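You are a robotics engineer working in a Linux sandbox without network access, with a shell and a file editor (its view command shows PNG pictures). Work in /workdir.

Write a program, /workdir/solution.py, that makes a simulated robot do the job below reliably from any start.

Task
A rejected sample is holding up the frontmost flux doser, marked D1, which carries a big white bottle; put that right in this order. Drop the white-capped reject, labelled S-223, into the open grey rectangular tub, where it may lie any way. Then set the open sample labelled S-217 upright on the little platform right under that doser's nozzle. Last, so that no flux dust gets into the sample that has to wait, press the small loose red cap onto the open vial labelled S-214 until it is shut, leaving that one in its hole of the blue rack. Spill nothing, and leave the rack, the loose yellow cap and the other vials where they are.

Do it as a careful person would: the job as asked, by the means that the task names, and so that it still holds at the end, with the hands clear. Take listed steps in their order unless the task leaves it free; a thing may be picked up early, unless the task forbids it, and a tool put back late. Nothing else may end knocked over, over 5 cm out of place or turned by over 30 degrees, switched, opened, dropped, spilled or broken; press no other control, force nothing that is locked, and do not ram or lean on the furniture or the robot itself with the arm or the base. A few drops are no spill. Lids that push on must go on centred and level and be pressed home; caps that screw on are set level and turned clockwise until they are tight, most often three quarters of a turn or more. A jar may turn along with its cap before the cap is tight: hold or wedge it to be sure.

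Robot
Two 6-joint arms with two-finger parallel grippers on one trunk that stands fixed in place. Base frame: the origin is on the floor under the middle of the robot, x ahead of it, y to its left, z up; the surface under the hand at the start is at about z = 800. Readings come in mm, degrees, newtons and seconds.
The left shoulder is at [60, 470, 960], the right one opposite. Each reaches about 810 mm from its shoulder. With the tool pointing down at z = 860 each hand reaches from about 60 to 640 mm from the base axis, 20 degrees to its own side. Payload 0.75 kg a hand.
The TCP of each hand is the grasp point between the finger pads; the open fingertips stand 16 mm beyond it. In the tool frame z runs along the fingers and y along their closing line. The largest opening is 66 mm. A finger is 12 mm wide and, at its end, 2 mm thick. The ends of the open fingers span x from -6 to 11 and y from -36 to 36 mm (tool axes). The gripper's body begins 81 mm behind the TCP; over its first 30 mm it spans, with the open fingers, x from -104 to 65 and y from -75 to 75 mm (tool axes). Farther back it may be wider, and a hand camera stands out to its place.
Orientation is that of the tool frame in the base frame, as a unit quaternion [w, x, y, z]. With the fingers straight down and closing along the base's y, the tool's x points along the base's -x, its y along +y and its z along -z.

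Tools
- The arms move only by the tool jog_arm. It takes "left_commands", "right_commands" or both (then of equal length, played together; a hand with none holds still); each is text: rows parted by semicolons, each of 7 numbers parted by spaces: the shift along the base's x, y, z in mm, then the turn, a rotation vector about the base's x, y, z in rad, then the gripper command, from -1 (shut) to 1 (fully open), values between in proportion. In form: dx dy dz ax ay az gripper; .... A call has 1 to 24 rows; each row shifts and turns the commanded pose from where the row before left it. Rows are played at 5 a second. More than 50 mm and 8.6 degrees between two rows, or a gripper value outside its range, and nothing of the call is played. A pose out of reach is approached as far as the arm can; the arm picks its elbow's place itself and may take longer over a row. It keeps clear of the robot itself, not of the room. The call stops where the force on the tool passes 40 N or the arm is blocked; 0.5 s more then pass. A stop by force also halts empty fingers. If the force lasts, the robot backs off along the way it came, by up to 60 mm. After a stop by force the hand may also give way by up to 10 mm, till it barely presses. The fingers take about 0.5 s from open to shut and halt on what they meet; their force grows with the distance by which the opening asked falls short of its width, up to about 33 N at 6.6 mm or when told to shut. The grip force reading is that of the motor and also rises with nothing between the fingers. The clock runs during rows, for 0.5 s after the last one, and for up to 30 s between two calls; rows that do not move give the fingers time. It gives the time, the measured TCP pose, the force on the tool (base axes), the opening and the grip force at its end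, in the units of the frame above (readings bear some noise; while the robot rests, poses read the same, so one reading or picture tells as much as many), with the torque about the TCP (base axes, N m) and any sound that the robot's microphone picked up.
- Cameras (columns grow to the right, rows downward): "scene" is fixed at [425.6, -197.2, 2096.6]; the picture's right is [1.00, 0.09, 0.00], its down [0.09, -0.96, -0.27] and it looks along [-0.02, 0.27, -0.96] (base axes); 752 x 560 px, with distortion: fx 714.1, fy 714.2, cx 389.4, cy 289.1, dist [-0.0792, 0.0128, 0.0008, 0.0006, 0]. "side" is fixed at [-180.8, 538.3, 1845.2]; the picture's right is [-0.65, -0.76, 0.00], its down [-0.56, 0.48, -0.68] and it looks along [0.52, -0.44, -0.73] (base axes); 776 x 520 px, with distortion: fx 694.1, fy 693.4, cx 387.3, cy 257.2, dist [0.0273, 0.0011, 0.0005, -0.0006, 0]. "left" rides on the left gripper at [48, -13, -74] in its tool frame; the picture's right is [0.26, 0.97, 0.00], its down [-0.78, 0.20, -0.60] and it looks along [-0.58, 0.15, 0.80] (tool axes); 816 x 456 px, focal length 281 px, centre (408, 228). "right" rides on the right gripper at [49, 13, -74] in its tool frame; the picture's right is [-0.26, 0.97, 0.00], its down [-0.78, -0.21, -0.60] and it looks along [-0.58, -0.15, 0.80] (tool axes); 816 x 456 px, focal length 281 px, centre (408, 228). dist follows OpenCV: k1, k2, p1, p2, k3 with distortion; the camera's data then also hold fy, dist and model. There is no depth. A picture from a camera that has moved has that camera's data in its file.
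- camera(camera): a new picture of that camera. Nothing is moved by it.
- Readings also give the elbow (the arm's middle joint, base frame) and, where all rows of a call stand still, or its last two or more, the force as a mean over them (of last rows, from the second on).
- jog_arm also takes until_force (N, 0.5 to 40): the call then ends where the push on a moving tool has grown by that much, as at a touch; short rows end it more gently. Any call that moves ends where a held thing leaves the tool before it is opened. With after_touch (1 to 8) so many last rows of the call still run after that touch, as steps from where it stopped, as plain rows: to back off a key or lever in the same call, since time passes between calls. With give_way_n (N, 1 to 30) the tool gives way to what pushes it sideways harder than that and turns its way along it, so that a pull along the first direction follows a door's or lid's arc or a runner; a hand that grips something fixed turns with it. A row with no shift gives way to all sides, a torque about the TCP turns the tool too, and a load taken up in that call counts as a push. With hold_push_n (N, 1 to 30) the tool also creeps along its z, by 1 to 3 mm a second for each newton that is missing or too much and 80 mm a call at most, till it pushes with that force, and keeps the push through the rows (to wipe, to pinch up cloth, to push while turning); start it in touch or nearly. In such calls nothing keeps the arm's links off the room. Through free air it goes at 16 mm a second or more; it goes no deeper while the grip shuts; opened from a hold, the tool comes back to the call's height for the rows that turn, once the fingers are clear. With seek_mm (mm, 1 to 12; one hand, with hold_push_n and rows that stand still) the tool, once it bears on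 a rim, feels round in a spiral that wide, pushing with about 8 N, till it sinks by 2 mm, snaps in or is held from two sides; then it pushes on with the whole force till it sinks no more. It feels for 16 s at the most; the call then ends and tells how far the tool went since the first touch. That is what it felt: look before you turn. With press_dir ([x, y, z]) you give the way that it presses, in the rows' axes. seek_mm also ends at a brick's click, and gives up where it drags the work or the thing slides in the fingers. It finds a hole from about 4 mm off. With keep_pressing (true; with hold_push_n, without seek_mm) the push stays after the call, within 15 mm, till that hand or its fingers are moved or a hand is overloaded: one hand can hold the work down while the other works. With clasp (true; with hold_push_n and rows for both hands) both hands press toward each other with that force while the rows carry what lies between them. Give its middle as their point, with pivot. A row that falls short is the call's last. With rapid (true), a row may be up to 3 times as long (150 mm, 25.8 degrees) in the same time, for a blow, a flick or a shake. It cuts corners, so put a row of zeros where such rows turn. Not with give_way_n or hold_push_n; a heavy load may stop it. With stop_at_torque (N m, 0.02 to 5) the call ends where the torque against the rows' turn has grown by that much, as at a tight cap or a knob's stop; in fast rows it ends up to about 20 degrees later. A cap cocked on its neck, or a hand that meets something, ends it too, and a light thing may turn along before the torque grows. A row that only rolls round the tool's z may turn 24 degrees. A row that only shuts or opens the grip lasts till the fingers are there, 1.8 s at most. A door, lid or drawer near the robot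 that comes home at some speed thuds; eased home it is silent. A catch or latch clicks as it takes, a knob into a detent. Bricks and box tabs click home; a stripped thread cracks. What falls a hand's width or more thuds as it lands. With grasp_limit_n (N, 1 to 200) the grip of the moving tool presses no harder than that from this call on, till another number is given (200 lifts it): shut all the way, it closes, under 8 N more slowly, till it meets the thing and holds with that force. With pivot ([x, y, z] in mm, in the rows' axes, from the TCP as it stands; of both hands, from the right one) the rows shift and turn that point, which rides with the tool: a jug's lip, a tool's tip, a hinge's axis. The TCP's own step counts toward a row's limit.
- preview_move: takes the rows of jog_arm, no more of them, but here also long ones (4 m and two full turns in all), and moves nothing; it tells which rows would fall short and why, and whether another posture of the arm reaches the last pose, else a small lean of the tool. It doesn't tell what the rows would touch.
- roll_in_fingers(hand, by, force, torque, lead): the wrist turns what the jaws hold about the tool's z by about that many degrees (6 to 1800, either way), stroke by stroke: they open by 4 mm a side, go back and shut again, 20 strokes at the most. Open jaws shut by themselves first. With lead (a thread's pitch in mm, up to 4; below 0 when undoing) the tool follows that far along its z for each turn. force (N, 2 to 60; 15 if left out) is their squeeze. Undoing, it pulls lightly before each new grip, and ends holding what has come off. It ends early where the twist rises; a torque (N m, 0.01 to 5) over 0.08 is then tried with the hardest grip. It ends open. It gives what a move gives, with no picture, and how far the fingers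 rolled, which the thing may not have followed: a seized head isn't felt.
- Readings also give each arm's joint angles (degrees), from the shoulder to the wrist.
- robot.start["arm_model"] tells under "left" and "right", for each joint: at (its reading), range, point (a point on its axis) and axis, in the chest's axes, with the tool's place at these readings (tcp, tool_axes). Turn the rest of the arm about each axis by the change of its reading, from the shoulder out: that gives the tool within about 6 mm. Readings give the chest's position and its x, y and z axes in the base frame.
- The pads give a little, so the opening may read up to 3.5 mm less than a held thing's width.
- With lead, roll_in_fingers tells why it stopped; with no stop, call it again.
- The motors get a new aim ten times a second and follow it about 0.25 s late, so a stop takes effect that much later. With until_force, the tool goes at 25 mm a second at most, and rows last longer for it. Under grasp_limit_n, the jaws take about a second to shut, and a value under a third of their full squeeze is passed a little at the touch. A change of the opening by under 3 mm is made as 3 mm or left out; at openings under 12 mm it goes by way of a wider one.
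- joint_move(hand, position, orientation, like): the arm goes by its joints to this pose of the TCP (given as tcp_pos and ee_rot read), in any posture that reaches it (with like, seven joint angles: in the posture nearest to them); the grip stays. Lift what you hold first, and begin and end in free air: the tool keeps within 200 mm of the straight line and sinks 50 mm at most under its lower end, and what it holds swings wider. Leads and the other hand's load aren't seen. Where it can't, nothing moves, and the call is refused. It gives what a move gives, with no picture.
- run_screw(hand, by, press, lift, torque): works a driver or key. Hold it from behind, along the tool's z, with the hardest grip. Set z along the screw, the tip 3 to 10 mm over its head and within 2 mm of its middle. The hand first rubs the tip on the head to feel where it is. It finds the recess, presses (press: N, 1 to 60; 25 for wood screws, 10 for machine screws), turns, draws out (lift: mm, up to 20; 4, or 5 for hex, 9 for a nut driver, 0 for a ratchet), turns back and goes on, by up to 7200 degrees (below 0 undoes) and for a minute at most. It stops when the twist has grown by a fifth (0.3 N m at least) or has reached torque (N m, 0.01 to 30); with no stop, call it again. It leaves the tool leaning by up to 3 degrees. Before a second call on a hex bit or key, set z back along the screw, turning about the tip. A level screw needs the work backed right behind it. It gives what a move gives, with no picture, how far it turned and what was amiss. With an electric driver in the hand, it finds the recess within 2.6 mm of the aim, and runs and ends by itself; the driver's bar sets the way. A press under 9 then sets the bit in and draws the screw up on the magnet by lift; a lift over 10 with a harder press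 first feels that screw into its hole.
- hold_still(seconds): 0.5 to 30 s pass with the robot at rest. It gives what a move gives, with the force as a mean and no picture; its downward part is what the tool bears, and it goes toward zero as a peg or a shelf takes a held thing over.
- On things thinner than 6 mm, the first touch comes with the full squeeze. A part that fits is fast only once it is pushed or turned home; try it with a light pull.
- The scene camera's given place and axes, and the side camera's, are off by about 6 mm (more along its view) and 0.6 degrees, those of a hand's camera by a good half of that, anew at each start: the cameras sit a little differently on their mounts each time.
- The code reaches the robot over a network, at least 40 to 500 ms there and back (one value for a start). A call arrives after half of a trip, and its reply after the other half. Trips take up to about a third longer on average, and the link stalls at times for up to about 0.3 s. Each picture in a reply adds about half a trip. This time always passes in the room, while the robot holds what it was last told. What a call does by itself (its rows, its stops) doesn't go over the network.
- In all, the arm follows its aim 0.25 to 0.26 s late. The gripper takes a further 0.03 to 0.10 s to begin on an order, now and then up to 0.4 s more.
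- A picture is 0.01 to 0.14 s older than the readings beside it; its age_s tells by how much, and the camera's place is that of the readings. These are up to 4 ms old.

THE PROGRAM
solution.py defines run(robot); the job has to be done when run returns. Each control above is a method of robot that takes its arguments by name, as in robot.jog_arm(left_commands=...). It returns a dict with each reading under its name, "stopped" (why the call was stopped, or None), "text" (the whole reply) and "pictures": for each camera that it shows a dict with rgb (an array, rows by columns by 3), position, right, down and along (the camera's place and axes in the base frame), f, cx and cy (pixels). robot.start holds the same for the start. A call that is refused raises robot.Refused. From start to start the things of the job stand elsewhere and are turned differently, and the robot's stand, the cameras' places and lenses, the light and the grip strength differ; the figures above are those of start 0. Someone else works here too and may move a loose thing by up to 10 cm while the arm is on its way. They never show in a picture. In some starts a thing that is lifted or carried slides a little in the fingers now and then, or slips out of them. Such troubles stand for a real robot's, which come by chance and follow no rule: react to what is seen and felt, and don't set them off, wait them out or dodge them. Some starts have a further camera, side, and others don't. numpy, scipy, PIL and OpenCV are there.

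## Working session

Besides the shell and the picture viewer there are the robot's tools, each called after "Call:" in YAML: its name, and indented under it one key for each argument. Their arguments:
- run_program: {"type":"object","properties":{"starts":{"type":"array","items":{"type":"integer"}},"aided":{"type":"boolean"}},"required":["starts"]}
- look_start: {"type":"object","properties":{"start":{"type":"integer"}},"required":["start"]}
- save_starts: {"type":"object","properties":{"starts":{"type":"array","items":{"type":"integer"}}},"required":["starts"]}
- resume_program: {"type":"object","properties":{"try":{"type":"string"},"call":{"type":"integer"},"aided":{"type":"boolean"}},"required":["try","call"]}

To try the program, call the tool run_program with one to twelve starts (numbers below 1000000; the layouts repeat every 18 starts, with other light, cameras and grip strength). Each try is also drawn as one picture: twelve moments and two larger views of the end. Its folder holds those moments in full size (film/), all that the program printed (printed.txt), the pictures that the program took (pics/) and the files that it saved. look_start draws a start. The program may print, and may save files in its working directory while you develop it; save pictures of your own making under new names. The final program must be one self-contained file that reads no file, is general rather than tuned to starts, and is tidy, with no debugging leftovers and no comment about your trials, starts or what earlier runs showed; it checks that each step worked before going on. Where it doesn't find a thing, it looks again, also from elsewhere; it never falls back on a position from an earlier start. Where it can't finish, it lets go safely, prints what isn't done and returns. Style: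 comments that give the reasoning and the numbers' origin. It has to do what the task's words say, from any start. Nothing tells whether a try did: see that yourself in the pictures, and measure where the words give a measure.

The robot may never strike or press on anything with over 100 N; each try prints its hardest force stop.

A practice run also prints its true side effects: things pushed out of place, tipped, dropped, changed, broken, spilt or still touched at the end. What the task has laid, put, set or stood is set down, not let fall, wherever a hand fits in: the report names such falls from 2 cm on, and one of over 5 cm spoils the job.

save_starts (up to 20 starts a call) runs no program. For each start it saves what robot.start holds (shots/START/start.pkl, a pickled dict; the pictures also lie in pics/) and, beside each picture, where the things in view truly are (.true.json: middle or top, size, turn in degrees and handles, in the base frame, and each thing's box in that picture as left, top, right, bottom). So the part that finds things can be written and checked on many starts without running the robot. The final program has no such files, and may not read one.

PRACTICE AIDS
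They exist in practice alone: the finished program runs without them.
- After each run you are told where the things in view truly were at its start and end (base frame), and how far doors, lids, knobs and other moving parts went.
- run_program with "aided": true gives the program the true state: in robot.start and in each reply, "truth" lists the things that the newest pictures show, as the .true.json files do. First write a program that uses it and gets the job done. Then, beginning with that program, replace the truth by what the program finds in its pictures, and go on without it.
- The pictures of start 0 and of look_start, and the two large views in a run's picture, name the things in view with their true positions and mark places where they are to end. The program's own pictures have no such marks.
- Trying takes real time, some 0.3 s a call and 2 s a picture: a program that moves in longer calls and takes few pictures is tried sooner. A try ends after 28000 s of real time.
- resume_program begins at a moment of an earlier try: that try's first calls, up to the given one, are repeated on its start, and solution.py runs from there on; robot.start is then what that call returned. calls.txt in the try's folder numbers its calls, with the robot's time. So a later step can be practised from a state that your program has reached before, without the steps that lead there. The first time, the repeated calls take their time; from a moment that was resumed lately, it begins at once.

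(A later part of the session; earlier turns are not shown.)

Call:
run_program:
  starts: [700001,701002,702003,703004,704005,705006,706007,707008,708009]

```text
start 700001: the program ran to its end; ended at 238 s after 110 calls; force stops 0; side effects: none; picture: runs/075_start700001/film.png
truly, at the start (base frame, mm): rejected sample vial middle [706.0, 220.0, 1026.0], turned -90.0 degrees; reject tub middle [297.0, -37.0, 856.0], turned 2.0 degrees; sample vial middle [360.0, 84.0, 831.0], turned 149.0 degrees; first doser stand top [706.0, 220.0, 995.0], turned -90.0 degrees; sample vial middle [471.0, -272.0, 835.0], turned -90.0 degrees; front mixer cup middle [481.0, 333.0, 1206.0], turned to 0.0 degrees (shut 0.0, open 360.0); front clamp shoe middle [471.0, 353.0, 1273.0], slid to -0.0 (shut 0.0, open 4.0); front mixer clamp middle [471.0, 334.0, 1268.0], turned to 0.0 degrees (shut 0.0, open 155.0); jar lid middle [485.0, -490.0, 859.0], turned -90.0 degrees; vial cap middle [471.0, -356.0, 865.0], turned -90.0 degrees; vial cap middle [350.0, -400.0, 804.0], turned -90.0 degrees; jar lid middle [485.0, -575.0, 859.0], turned -90.0 degrees; iron ore jar middle [485.0, -490.0, 831.0], turned -90.0 degrees; dosed sample vial middle [471.0, -356.0, 835.0], turned -90.0 degrees; limestone jar middle [485.0, -575.0, 831.0], turned -90.0 degrees; small vial rack middle [492.0, -335.0, 821.0], turned -90.0 degrees
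truly, at the end (base frame, mm): rejected sample vial middle [305.0, -39.0, 835.0], turned 151.0 degrees; reject tub middle [297.0, -37.0, 856.0], turned 2.0 degrees; sample vial middle [703.0, 220.0, 1026.0], turned -89.0 degrees; first doser stand top [706.0, 220.0, 995.0], turned -90.0 degrees; sample vial middle [472.0, -272.0, 835.0], turned -90.0 degrees; front mixer cup middle [481.0, 333.0, 1206.0], turned to 0.0 degrees (shut 0.0, open 360.0); front clamp shoe middle [471.0, 353.0, 1273.0], slid to -0.0 (shut 0.0, open 4.0); front mixer clamp middle [471.0, 334.0, 1268.0], turned to 0.0 degrees (shut 0.0, open 155.0); vial cap middle [350.0, -400.0, 804.0], turned -90.0 degrees; jar lid middle [485.0, -490.0, 859.0], turned -90.0 degrees; jar lid middle [485.0, -575.0, 859.0], turned -90.0 degrees; vial cap middle [471.0, -356.0, 865.0], turned -90.0 degrees; iron ore jar middle [485.0, -490.0, 831.0], turned -90.0 degrees; limestone jar middle [485.0, -575.0, 831.0], turned -90.0 degrees; dosed sample vial middle [471.0, -356.0, 835.0], turned -90.0 degrees; vial cap middle [472.0, -272.0, 865.0], turned -135.0 degrees
truly, parts that move: front mixer cup turns from 0 (shut) to 360 (open) degrees: 0 at the start, 0 to 0 on the way, 0 at the end; front clamp shoe slides from 0 (shut) to 4 (open) mm: -0 at the start, -0 to -0 on the way, -0 at the end; front mixer clamp turns from 0 (shut) to 155 (open) degrees: 0 at the start, 0 to 0 on the way, 0 at the end; reset switch turns from 0 (shut) to 60 (open) degrees: 60 at the start, 60 to 60 on the way, 60 at the end; extraction switch turns from 0 (shut) to 60 (open) degrees: 60 at the start, 60 to 60 on the way, 60 at the end; main switch turns from 0 (shut) to 90 (open) degrees: 90 at the start, 90 to 90 on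 the way, 90 at the end; doser dial turns from 0 (shut) to 135 (open) degrees: 0 at the start, 0 to 0 on the way, 0 at the end; grams dial turns from 0 (shut) to 100 (open) degrees: 0 at the start, 0 to 0 on the way, 0 at the end
Done.

start 701002: the program ran to its end; ended at 205 s after 107 calls; force stops 0; side effects: none; picture: runs/075_start701002/film.png
truly, at the start (base frame, mm): rejected sample vial middle [756.0, 370.0, 1026.0], turned -90.0 degrees; reject tub middle [406.0, 71.0, 856.0], turned 27.0 degrees; sample vial middle [382.0, 166.0, 831.0], turned 128.0 degrees; first doser stand top [756.0, 370.0, 995.0], turned -90.0 degrees; sample vial middle [480.0, -122.0, 835.0], turned -90.0 degrees; front clamp shoe middle [521.0, 503.0, 1273.0], slid to -0.0 (shut 0.0, open 4.0); front mixer clamp middle [521.0, 484.0, 1268.0], turned to 0.0 degrees (shut 0.0, open 155.0); front mixer cup middle [532.0, 483.0, 1206.0], turned to 0.0 degrees (shut 0.0, open 360.0); jar lid middle [494.0, -425.0, 859.0], turned -90.0 degrees; jar lid middle [494.0, -340.0, 859.0], turned -90.0 degrees; limestone jar middle [494.0, -425.0, 831.0], turned -90.0 degrees; iron ore jar middle [494.0, -340.0, 831.0], turned -90.0 degrees; sponge middle [509.0, -600.0, 816.0]; vial cap middle [400.0, -250.0, 804.0], turned -90.0 degrees; vial cap middle [480.0, -206.0, 865.0], turned -90.0 degrees; sample spoon middle [529.0, -515.0, 807.0], turned 0.0 degrees
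truly, at the end (base frame, mm): rejected sample vial middle [401.0, 51.0, 836.0], turned 180.0 degrees; reject tub middle [406.0, 71.0, 856.0], turned 27.0 degrees; sample vial middle [756.0, 370.0, 1026.0], turned -129.0 degrees; first doser stand top [756.0, 370.0, 995.0], turned -90.0 degrees; sample vial middle [481.0, -121.0, 835.0], turned -91.0 degrees; front mixer cup middle [532.0, 483.0, 1206.0], turned to 0.0 degrees (shut 0.0, open 360.0); front mixer clamp middle [521.0, 484.0, 1268.0], turned to 0.0 degrees (shut 0.0, open 155.0); front clamp shoe middle [521.0, 503.0, 1273.0], slid to -0.0 (shut 0.0, open 4.0); jar lid middle [494.0, -425.0, 859.0], turned -90.0 degrees; limestone jar middle [494.0, -425.0, 831.0], turned -90.0 degrees; jar lid middle [494.0, -340.0, 859.0], turned -90.0 degrees
truly, parts that move: front clamp shoe slides from 0 (shut) to 4 (open) mm: -0 at the start, -0 to -0 on the way, -0 at the end; front mixer clamp turns from 0 (shut) to 155 (open) degrees: 0 at the start, 0 to 0 on the way, 0 at the end; front mixer cup turns from 0 (shut) to 360 (open) degrees: 0 at the start, 0 to 0 on the way, 0 at the end; main switch turns from 0 (shut) to 90 (open) degrees: 90 at the start, 90 to 90 on the way, 90 at the end; reset switch turns from 0 (shut) to 60 (open) degrees: 60 at the start, 60 to 60 on the way, 60 at the end; extraction switch turns from 0 (shut) to 60 (open) degrees: 60 at the start, 60 to 60 on the way, 60 at the end; doser dial turns from 0 (shut) to 135 (open) degrees: 0 at the start, 0 to 0 on the way, 0 at the end; grams dial turns from 0 (shut) to 100 (open) degrees: 0 at the start, 0 to 0 on the way, 0 at the end
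Done.

start 702003: the program ran to its end; ended at 263 s after 138 calls; force stops 0; side effects: none; picture: runs/075_start702003/film.png
truly, at the start (base frame, mm): rejected sample vial middle [706.0, 220.0, 1026.0], turned -90.0 degrees; reject tub middle [350.0, -71.0, 856.0], turned -57.0 degrees; sample vial middle [401.0, 72.0, 831.0], turned -36.0 degrees; first doser stand top [706.0, 220.0, 995.0], turned -90.0 degrees; sample vial middle [546.0, -272.0, 835.0], turned -90.0 degrees; front mixer cup middle [481.0, 333.0, 1206.0], turned to 0.0 degrees (shut 0.0, open 360.0); front clamp shoe middle [471.0, 353.0, 1273.0], slid to -0.0 (shut 0.0, open 4.0); front mixer clamp middle [471.0, 334.0, 1268.0], turned to 0.0 degrees (shut 0.0, open 155.0); vial cap middle [350.0, -170.0, 804.0], turned -90.0 degrees; rear mixer button middle [529.0, -174.0, 856.0], slid to -0.0 (shut 0.0, open 4.0); front mixer button middle [529.0, -126.0, 856.0], slid to -0.0 (shut 0.0, open 4.0); dose button middle [529.0, -78.0, 856.0], slid to -0.0 (shut 0.0, open 4.0)
truly, at the end (base frame, mm): rejected sample vial middle [350.0, -69.0, 835.0], turned 157.0 degrees; reject tub middle [350.0, -71.0, 856.0], turned -57.0 degrees; sample vial middle [705.0, 220.0, 1026.0], turned 6.0 degrees; first doser stand top [706.0, 220.0, 995.0], turned -90.0 degrees; sample vial middle [547.0, -270.0, 835.0], turned -89.0 degrees; front mixer cup middle [481.0, 333.0, 1206.0], turned to 0.0 degrees (shut 0.0, open 360.0); front clamp shoe middle [471.0, 353.0, 1273.0], slid to -0.0 (shut 0.0, open 4.0); front mixer clamp middle [471.0, 334.0, 1268.0], turned to 0.0 degrees (shut 0.0, open 155.0); vial cap middle [350.0, -400.0, 804.0], turned -90.0 degrees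; jar lid middle [560.0, -490.0, 859.0], turned -90.0 degrees
truly, parts that move: front mixer cup turns from 0 (shut) to 360 (open) degrees: 0 at the start, 0 to 0 on the way, 0 at the end; front clamp shoe slides from 0 (shut) to 4 (open) mm: -0 at the start, -0 to -0 on the way, -0 at the end; front mixer clamp turns from 0 (shut) to 155 (open) degrees: 0 at the start, 0 to 0 on the way, 0 at the end; rear mixer button slides from 0 (shut) to 4 (open) mm: -0 at the start, -0 to -0 on the way, -0 at the end; front mixer button slides from 0 (shut) to 4 (open) mm: -0 at the start, -0 to -0 on the way, -0 at the end; dose button slides from 0 (shut) to 4 (open) mm: -0 at the start, -0 to -0 on the way, -0 at the end; reset switch turns from 0 (shut) to 60 (open) degrees: 60 at the start, 60 to 60 on the way, 60 at the end; main switch turns from 0 (shut) to 90 (open) degrees: 90 at the start, 90 to 90 on the way, 90 at the end
Done.

start 703004: the program ran to its end; ended at 277 s after 121 calls; force stops 0; side effects: none; picture: runs/075_start703004/film.png
truly, at the start (base frame, mm): rejected sample vial middle [706.0, 220.0, 1026.0], turned -90.0 degrees; reject tub middle [274.0, -103.0, 856.0], turned -4.0 degrees; sample vial middle [372.0, 17.0, 831.0], turned -88.0 degrees; first doser stand top [706.0, 220.0, 995.0], turned -90.0 degrees; sample vial middle [431.0, -272.0, 835.0], turned -90.0 degrees; front mixer cup middle [481.0, 333.0, 1206.0], turned to 0.0 degrees (shut 0.0, open 360.0); front mixer clamp middle [471.0, 334.0, 1268.0], turned to 0.0 degrees (shut 0.0, open 155.0); vial cap middle [431.0, -356.0, 865.0], turned -90.0 degrees; vial cap middle [350.0, -170.0, 804.0], turned -90.0 degrees; blank vial middle [473.0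, -272.0, 835.0], turned -90.0 degrees; rear mixer button middle [529.0, -174.0, 856.0], slid to -0.0 (shut 0.0, open 4.0); front mixer button middle [529.0, -126.0, 856.0], slid to -0.0 (shut 0.0, open 4.0); dosed sample vial middle [431.0, -356.0, 835.0], turned -90.0 degrees; blank vial middle [473.0, -314.0, 835.0], turned -90.0 degrees; small vial rack middle [452.0, -335.0, 821.0], turned -90.0 degrees; dose button middle [529.0, -78.0, 856.0], slid to -0.0 (shut 0.0, open 4.0)
truly, at the end (base frame, mm): rejected sample vial middle [269.0, -109.0, 835.0], turned 152.0 degrees; reject tub middle [274.0, -103.0, 856.0], turned -4.0 degrees; sample vial middle [704.0, 217.0, 1026.0], turned 9.0 degrees; first doser stand top [706.0, 220.0, 995.0], turned -90.0 degrees; sample vial middle [432.0, -271.0, 835.0], turned -90.0 degrees; front mixer cup middle [481.0, 333.0, 1206.0], turned to 0.0 degrees (shut 0.0, open 360.0); jar lid middle [445.0, -490.0, 859.0], turned -90.0 degrees; vial cap middle [350.0, -400.0, 804.0], turned -90.0 degrees; jar lid middle [445.0, -575.0, 859.0], turned -90.0 degrees; front mixer clamp middle [471.0, 334.0, 1268.0], turned to 0.0 degrees (shut 0.0, open 155.0); vial cap middle [431.0, -356.0, 865.0], turned -90.0 degrees; iron ore jar middle [445.0, -490.0, 831.0], turned -90.0 degrees; limestone jar middle [445.0, -575.0, 831.0], turned -90.0 degrees; dosed sample vial middle [431.0, -356.0, 835.0], turned -90.0 degrees; vial cap middle [432.0, -271.0, 865.0], turned -135.0 degrees; small vial rack middle [452.0, -335.0, 821.0], turned -90.0 degrees
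truly, parts that move: front mixer cup turns from 0 (shut) to 360 (open) degrees: 0 at the start, 0 to 0 on the way, 0 at the end; front mixer clamp turns from 0 (shut) to 155 (open) degrees: 0 at the start, 0 to 0 on the way, 0 at the end; rear mixer button slides from 0 (shut) to 4 (open) mm: -0 at the start, -0 to -0 on the way, -0 at the end; front mixer button slides from 0 (shut) to 4 (open) mm: -0 at the start, -0 to -0 on the way, -0 at the end; dose button slides from 0 (shut) to 4 (open) mm: -0 at the start, -0 to -0 on the way, -0 at the end; reset switch turns from 0 (shut) to 60 (open) degrees: 60 at the start, 60 to 60 on the way, 60 at the end; extraction switch turns from 0 (shut) to 60 (open) degrees: 60 at the start, 60 to 60 on the way, 60 at the end; main switch turns from 0 (shut) to 90 (open) degrees: 90 at the start, 90 to 90 on the way, 90 at the end
Done.

start 704005: the program ran to its end; ended at 266 s after 125 calls; force stops 0; side effects: none; picture: runs/075_start704005/film.png
truly, at the start (base frame, mm): rejected sample vial middle [706.0, 220.0, 1026.0], turned -90.0 degrees; reject tub middle [308.0, 85.0, 856.0], turned 179.0 degrees; sample vial middle [426.0, 106.0, 831.0], turned 147.0 degrees; first doser stand top [706.0, 220.0, 995.0], turned -90.0 degrees; sample vial middle [463.0, -272.0, 835.0], turned -90.0 degrees; front mixer cup middle [481.0, 333.0, 1206.0], turned to 0.0 degrees (shut 0.0, open 360.0); front clamp shoe middle [471.0, 353.0, 1273.0], slid to -0.0 (shut 0.0, open 4.0); front mixer clamp middle [471.0, 334.0, 1268.0], turned to 0.0 degrees (shut 0.0, open 155.0); jar lid middle [477.0, -490.0, 859.0], turned -90.0 degrees; vial cap middle [463.0, -356.0, 865.0], turned -90.0 degrees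; jar lid middle [477.0, -575.0, 859.0], turned -90.0 degrees; vial cap middle [350.0, -400.0, 804.0], turned -90.0 degrees; iron ore jar middle [477.0, -490.0, 831.0], turned -90.0 degrees; dosed sample vial middle [463.0, -356.0, 835.0], turned -90.0 degrees; limestone jar middle [477.0, -575.0, 831.0], turned -90.0 degrees; small vial rack middle [484.0, -335.0, 821.0], turned -90.0 degrees
truly, at the end (base frame, mm): rejected sample vial middle [307.0, 84.0, 835.0], turned -137.0 degrees; reject tub middle [308.0, 85.0, 856.0], turned 179.0 degrees; sample vial middle [705.0, 217.0, 1026.0], turned -162.0 degrees; first doser stand top [706.0, 220.0, 995.0], turned -90.0 degrees; sample vial middle [466.0, -271.0, 835.0], turned -90.0 degrees; front mixer cup middle [481.0, 333.0, 1206.0], turned to 0.0 degrees (shut 0.0, open 360.0); front clamp shoe middle [471.0, 353.0, 1273.0], slid to -0.0 (shut 0.0, open 4.0); front mixer clamp middle [471.0, 334.0, 1268.0], turned to 0.0 degrees (shut 0.0, open 155.0); vial cap middle [350.0, -400.0, 804.0], turned -90.0 degrees; jar lid middle [477.0, -490.0, 859.0], turned -90.0 degrees; jar lid middle [477.0, -575.0, 859.0], turned -90.0 degrees; vial cap middle [463.0, -356.0, 865.0], turned -90.0 degrees; iron ore jar middle [477.0, -490.0, 831.0], turned -90.0 degrees; limestone jar middle [477.0, -575.0, 831.0], turned -90.0 degrees; dosed sample vial middle [463.0, -356.0, 835.0], turned -90.0 degrees; vial cap middle [466.0, -271.0, 865.0], turned -69.0 degrees
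truly, parts that move: front mixer cup turns from 0 (shut) to 360 (open) degrees: 0 at the start, 0 to 0 on the way, 0 at the end; front clamp shoe slides from 0 (shut) to 4 (open) mm: -0 at the start, -0 to -0 on the way, -0 at the end; front mixer clamp turns from 0 (shut) to 155 (open) degrees: 0 at the start, 0 to 0 on the way, 0 at the end; reset switch turns from 0 (shut) to 60 (open) degrees: 60 at the start, 60 to 60 on the way, 60 at the end; extraction switch turns from 0 (shut) to 60 (open) degrees: 60 at the start, 60 to 60 on the way, 60 at the end; main switch turns from 0 (shut) to 90 (open) degrees: 90 at the start, 90 to 90 on the way, 90 at the end; doser dial turns from 0 (shut) to 135 (open) degrees: 0 at the start, 0 to 0 on the way, 0 at the end; grams dial turns from 0 (shut) to 100 (open) degrees: 0 at the start, 0 to 0 on the way, 0 at the end
Done.

start 705006: the program ran to its end; ended at 210 s after 108 calls; force stops 0; side effects: none; picture: runs/075_start705006/film.png
truly, at the start (base frame, mm): rejected sample vial middle [706.0, 320.0, 1026.0], turned -90.0 degrees; reject tub middle [361.0, 139.0, 856.0], turned 121.0 degrees; sample vial middle [330.0, 223.0, 831.0], turned -90.0 degrees; first doser stand top [706.0, 320.0, 995.0], turned -90.0 degrees; sample vial middle [501.0, -139.0, 835.0], turned -90.0 degrees; front clamp shoe middle [471.0, 453.0, 1273.0], slid to -0.0 (shut 0.0, open 4.0); front mixer clamp middle [471.0, 434.0, 1268.0], turned to 0.0 degrees (shut 0.0, open 155.0); front mixer cup middle [481.0, 433.0, 1206.0], turned to 0.0 degrees (shut 0.0, open 360.0); jar lid middle [515.0, -442.0, 859.0], turned -90.0 degrees; jar lid middle [515.0, -357.0, 859.0], turned -90.0 degrees;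 vial cap middle [350.0, -300.0, 804.0], turned -90.0 degrees; limestone jar middle [515.0, -442.0, 831.0], turned -90.0 degrees; iron ore jar middle [515.0, -357.0, 831.0], turned -90.0 degrees; vial cap middle [501.0, -223.0, 865.0], turned -90.0 degrees; sponge middle [530.0, -617.0, 816.0]
truly, at the end (base frame, mm): rejected sample vial middle [357.0, 137.0, 835.0], turned -110.0 degrees; reject tub middle [361.0, 139.0, 856.0], turned 121.0 degrees; sample vial middle [704.0, 319.0, 1026.0], turned -3.0 degrees; first doser stand top [706.0, 320.0, 995.0], turned -90.0 degrees; sample vial middle [503.0, -137.0, 835.0], turned -83.0 degrees; front mixer cup middle [481.0, 433.0, 1206.0], turned to 0.0 degrees (shut 0.0, open 360.0); front clamp shoe middle [471.0, 453.0, 1273.0], slid to -0.0 (shut 0.0, open 4.0); front mixer clamp middle [471.0, 434.0, 1268.0], turned to 0.0 degrees (shut 0.0, open 155.0); vial cap middle [350.0, -300.0, 804.0], turned -90.0 degrees; jar lid middle [515.0, -442.0, 859.0], turned -90.0 degrees; jar lid middle [515.0, -357.0, 859.0], turned -90.0 degrees; limestone jar middle [515.0, -442.0, 831.0], turned -90.0 degrees
truly, parts that move: front clamp shoe slides from 0 (shut) to 4 (open) mm: -0 at the start, -0 to -0 on the way, -0 at the end; front mixer clamp turns from 0 (shut) to 155 (open) degrees: 0 at the start, 0 to 0 on the way, 0 at the end; front mixer cup turns from 0 (shut) to 360 (open) degrees: 0 at the start, 0 to 0 on the way, 0 at the end; main switch turns from 0 (shut) to 90 (open) degrees: 90 at the start, 90 to 90 on the way, 90 at the end; reset switch turns from 0 (shut) to 60 (open) degrees: 60 at the start, 60 to 60 on the way, 60 at the end; extraction switch turns from 0 (shut) to 60 (open) degrees: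 60 at the start, 60 to 60 on the way, 60 at the end; doser dial turns from 0 (shut) to 135 (open) degrees: 0 at the start, 0 to 0 on the way, 0 at the end; grams dial turns from 0 (shut) to 100 (open) degrees: 0 at the start, 0 to 0 on the way, 0 at the end
Done.

start 706007: the program ran to its end; ended at 223 s after 105 calls; force stops 0; side effects: none; picture: runs/075_start706007/film.png
truly, at the start (base frame, mm): rejected sample vial middle [706.0, 370.0, 1026.0], turned -90.0 degrees; reject tub middle [447.0, 64.0, 856.0], turned 91.0 degrees; sample vial middle [374.0, 229.0, 831.0], turned 14.0 degrees; first doser stand top [706.0, 370.0, 995.0], turned -90.0 degrees; sample vial middle [435.0, -122.0, 835.0], turned -90.0 degrees; front mixer cup middle [481.0, 483.0, 1206.0], turned to 0.0 degrees (shut 0.0, open 360.0); front mixer clamp middle [471.0, 484.0, 1268.0], turned to 0.0 degrees (shut 0.0, open 155.0); jar lid middle [449.0, -425.0, 859.0], turned -90.0 degrees; jar lid middle [449.0, -340.0, 859.0], turned -90.0 degrees; limestone jar middle [449.0, -425.0, 831.0], turned -90.0 degrees; iron ore jar middle [449.0, -340.0, 831.0], turned -90.0 degrees; reset switch middle [521.0, 328.0, 860.0], turned to 60.0 degrees (shut 0.0, open 60.0); sponge middle [464.0, -600.0, 816.0]; sample spoon middle [484.0, -515.0, 807.0], turned 0.0 degrees; vial cap middle [435.0, -206.0, 865.0], turned -90.0 degrees; vial cap middle [350.0, -250.0, 804.0], turned -90.0 degrees
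truly, at the end (base frame, mm): rejected sample vial middle [453.0, 74.0, 838.0], turned 167.0 degrees; reject tub middle [447.0, 64.0, 856.0], turned 91.0 degrees; sample vial middle [706.0, 370.0, 1026.0], turned 122.0 degrees; first doser stand top [706.0, 370.0, 995.0], turned -90.0 degrees; sample vial middle [436.0, -121.0, 835.0], turned -82.0 degrees; front mixer cup middle [481.0, 483.0, 1206.0], turned to 0.0 degrees (shut 0.0, open 360.0); front mixer clamp middle [471.0, 484.0, 1268.0], turned to 0.0 degrees (shut 0.0, open 155.0); jar lid middle [449.0, -425.0, 859.0], turned -90.0 degrees; limestone jar middle [449.0, -425.0, 831.0], turned -90.0 degrees; jar lid middle [449.0, -340.0, 859.0], turned -90.0 degrees; sponge middle [464.0, -600.0, 816.0]; iron ore jar middle [449.0, -340.0, 831.0], turned -90.0 degrees; vial cap middle [350.0, -250.0, 804.0], turned -90.0 degrees; sample spoon middle [484.0, -515.0, 807.0], turned 0.0 degrees
truly, parts that move: front mixer cup turns from 0 (shut) to 360 (open) degrees: 0 at the start, 0 to 0 on the way, 0 at the end; front mixer clamp turns from 0 (shut) to 155 (open) degrees: 0 at the start, 0 to 0 on the way, 0 at the end; reset switch turns from 0 (shut) to 60 (open) degrees: 60 at the start, 60 to 60 on the way, 60 at the end; main switch turns from 0 (shut) to 90 (open) degrees: 90 at the start, 90 to 90 on the way, 90 at the end; extraction switch turns from 0 (shut) to 60 (open) degrees: 60 at the start, 60 to 60 on the way, 60 at the end; doser dial turns from 0 (shut) to 135 (open) degrees: 0 at the start, 0 to 0 on the way, 0 at the end; grams dial turns from 0 (shut) to 100 (open) degrees: 0 at the start, 0 to 0 on the way, 0 at the end; dose button slides from 0 (shut) to 4 (open) mm: -0 at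 the start, -0 to -0 on the way, -0 at the end
Done.

start 707008: the program ran to its end; ended at 235 s after 110 calls; force stops 0; side effects: none; picture: runs/075_start707008/film.png
truly, at the start (base frame, mm): rejected sample vial middle [706.0, 270.0, 1026.0], turned -90.0 degrees; reject tub middle [444.0, -81.0, 856.0], turned -91.0 degrees; sample vial middle [354.0, 138.0, 831.0], turned -134.0 degrees; first doser stand top [706.0, 270.0, 995.0], turned -90.0 degrees; sample vial middle [473.0, -222.0, 835.0], turned -90.0 degrees; front mixer cup middle [481.0, 383.0, 1206.0], turned to 0.0 degrees (shut 0.0, open 360.0); front mixer clamp middle [471.0, 384.0, 1268.0], turned to 0.0 degrees (shut 0.0, open 155.0); jar lid middle [487.0, -440.0, 859.0], turned -90.0 degrees; jar lid middle [487.0, -525.0, 859.0], turned -90.0 degrees; vial cap middle [350.0, -350.0, 804.0], turned -90.0 degrees; vial cap middle [473.0, -306.0, 865.0], turned -90.0 degrees; iron ore jar middle [487.0, -440.0, 831.0], turned -90.0 degrees; limestone jar middle [487.0, -525.0, 831.0], turned -90.0 degrees; dosed sample vial middle [473.0, -306.0, 835.0], turned -90.0 degrees; small vial rack middle [494.0, -285.0, 821.0], turned -90.0 degrees; reset switch middle [521.0, 228.0, 860.0], turned to 60.0 degrees (shut 0.0, open 60.0)
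truly, at the end (base frame, mm): rejected sample vial middle [444.0, -80.0, 835.0], turned 171.0 degrees; reject tub middle [444.0, -81.0, 856.0], turned -91.0 degrees; sample vial middle [705.0, 271.0, 1026.0], turned -26.0 degrees; first doser stand top [706.0, 270.0, 995.0], turned -90.0 degrees; sample vial middle [474.0, -221.0, 835.0], turned -95.0 degrees; front mixer cup middle [481.0, 383.0, 1206.0], turned to 0.0 degrees (shut 0.0, open 360.0); front mixer clamp middle [471.0, 384.0, 1268.0], turned to 0.0 degrees (shut 0.0, open 155.0); vial cap middle [350.0, -350.0, 804.0], turned -90.0 degrees; jar lid middle [487.0, -525.0, 859.0], turned -90.0 degrees; jar lid middle [487.0, -440.0, 859.0], turned -90.0 degrees; limestone jar middle [487.0, -525.0, 831.0], turned -90.0 degrees; iron ore jar middle [487.0, -440.0, 831.0], turned -90.0 degrees; vial cap middle [473.0, -306.0, 865.0], turned -90.0 degrees
truly, parts that move: front mixer cup turns from 0 (shut) to 360 (open) degrees: 0 at the start, 0 to 0 on the way, 0 at the end; front mixer clamp turns from 0 (shut) to 155 (open) degrees: 0 at the start, 0 to 0 on the way, 0 at the end; reset switch turns from 0 (shut) to 60 (open) degrees: 60 at the start, 60 to 60 on the way, 60 at the end; main switch turns from 0 (shut) to 90 (open) degrees: 90 at the start, 90 to 90 on the way, 90 at the end; extraction switch turns from 0 (shut) to 60 (open) degrees: 60 at the start, 60 to 60 on the way, 60 at the end; doser dial turns from 0 (shut) to 135 (open) degrees: 0 at the start, 0 to 0 on the way, 0 at the end; grams dial turns from 0 (shut) to 100 (open) degrees: 0 at the start, 0 to 0 on the way, 0 at the end; dose button slides from 0 (shut) to 4 (open) mm: -0 at the start, -0 to -0 on the way, -0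 at the end
Done.

start 708009: the program ran to its end; ended at 285 s after 142 calls; force stops 0; side effects: none; picture: runs/075_start708009/film.png
truly, at the start (base frame, mm): rejected sample vial middle [706.0, 320.0, 1026.0], turned -90.0 degrees; reject tub middle [360.0, 1.0, 856.0], turned -179.0 degrees; sample vial middle [287.0, 85.0, 831.0], turned 75.0 degrees; first doser stand top [706.0, 320.0, 995.0], turned -90.0 degrees; sample vial middle [555.0, -172.0, 835.0], turned -90.0 degrees; front mixer cup middle [481.0, 433.0, 1206.0], turned to 0.0 degrees (shut 0.0, open 360.0); front mixer clamp middle [471.0, 434.0, 1268.0], turned to 0.0 degrees (shut 0.0, open 155.0); front clamp shoe middle [471.0, 453.0, 1273.0], slid to -0.0 (shut 0.0, open 4.0); vial cap middle [350.0, -300.0, 804.0], turned -90.0 degrees; jar lid middle [569.0, -475.0, 859.0], turned -90.0 degrees; jar lid middle [569.0, -390.0, 859.0], turned -90.0 degrees; reset switch middle [521.0, 278.0, 860.0], turned to 60.0 degrees (shut 0.0, open 60.0); limestone jar middle [569.0, -475.0, 831.0], turned -90.0 degrees; iron ore jar middle [569.0, -390.0, 831.0], turned -90.0 degrees; vial cap middle [555.0, -256.0, 865.0], turned -90.0 degrees; vial cap middle [706.0, 320.0, 1056.0], turned -90.0 degrees
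truly, at the end (base frame, mm): rejected sample vial middle [361.0, 12.0, 835.0], turned 169.0 degrees; reject tub middle [360.0, 1.0, 856.0], turned -179.0 degrees; sample vial middle [706.0, 323.0, 1026.0], turned -165.0 degrees; first doser stand top [706.0, 320.0, 995.0], turned -90.0 degrees; sample vial middle [556.0, -171.0, 835.0], turned -87.0 degrees; front mixer cup middle [481.0, 433.0, 1206.0], turned to 0.0 degrees (shut 0.0, open 360.0); front clamp shoe middle [471.0, 453.0, 1273.0], slid to -0.0 (shut 0.0, open 4.0); front mixer clamp middle [471.0, 434.0, 1268.0], turned to 0.0 degrees (shut 0.0, open 155.0); vial cap middle [350.0, -300.0, 804.0], turned -90.0 degrees; jar lid middle [569.0, -475.0, 859.0], turned -90.0 degrees
truly, parts that move: front mixer cup turns from 0 (shut) to 360 (open) degrees: 0 at the start, 0 to 0 on the way, 0 at the end; front mixer clamp turns from 0 (shut) to 155 (open) degrees: 0 at the start, 0 to 0 on the way, 0 at the end; front clamp shoe slides from 0 (shut) to 4 (open) mm: -0 at the start, -0 to -0 on the way, -0 at the end; reset switch turns from 0 (shut) to 60 (open) degrees: 60 at the start, 60 to 60 on the way, 60 at the end; main switch turns from 0 (shut) to 90 (open) degrees: 90 at the start, 90 to 90 on the way, 90 at the end; extraction switch turns from 0 (shut) to 60 (open) degrees: 60 at the start, 60 to 60 on the way, 60 at the end; doser dial turns from 0 (shut) to 135 (open) degrees: 0 at the start, 0 to 0 on the way, 0 at the end; grams dial turns from 0 (shut) to 100 (open) degrees: 0 at the start, 0 to 0 on the way, 0 at the end
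Done.
```

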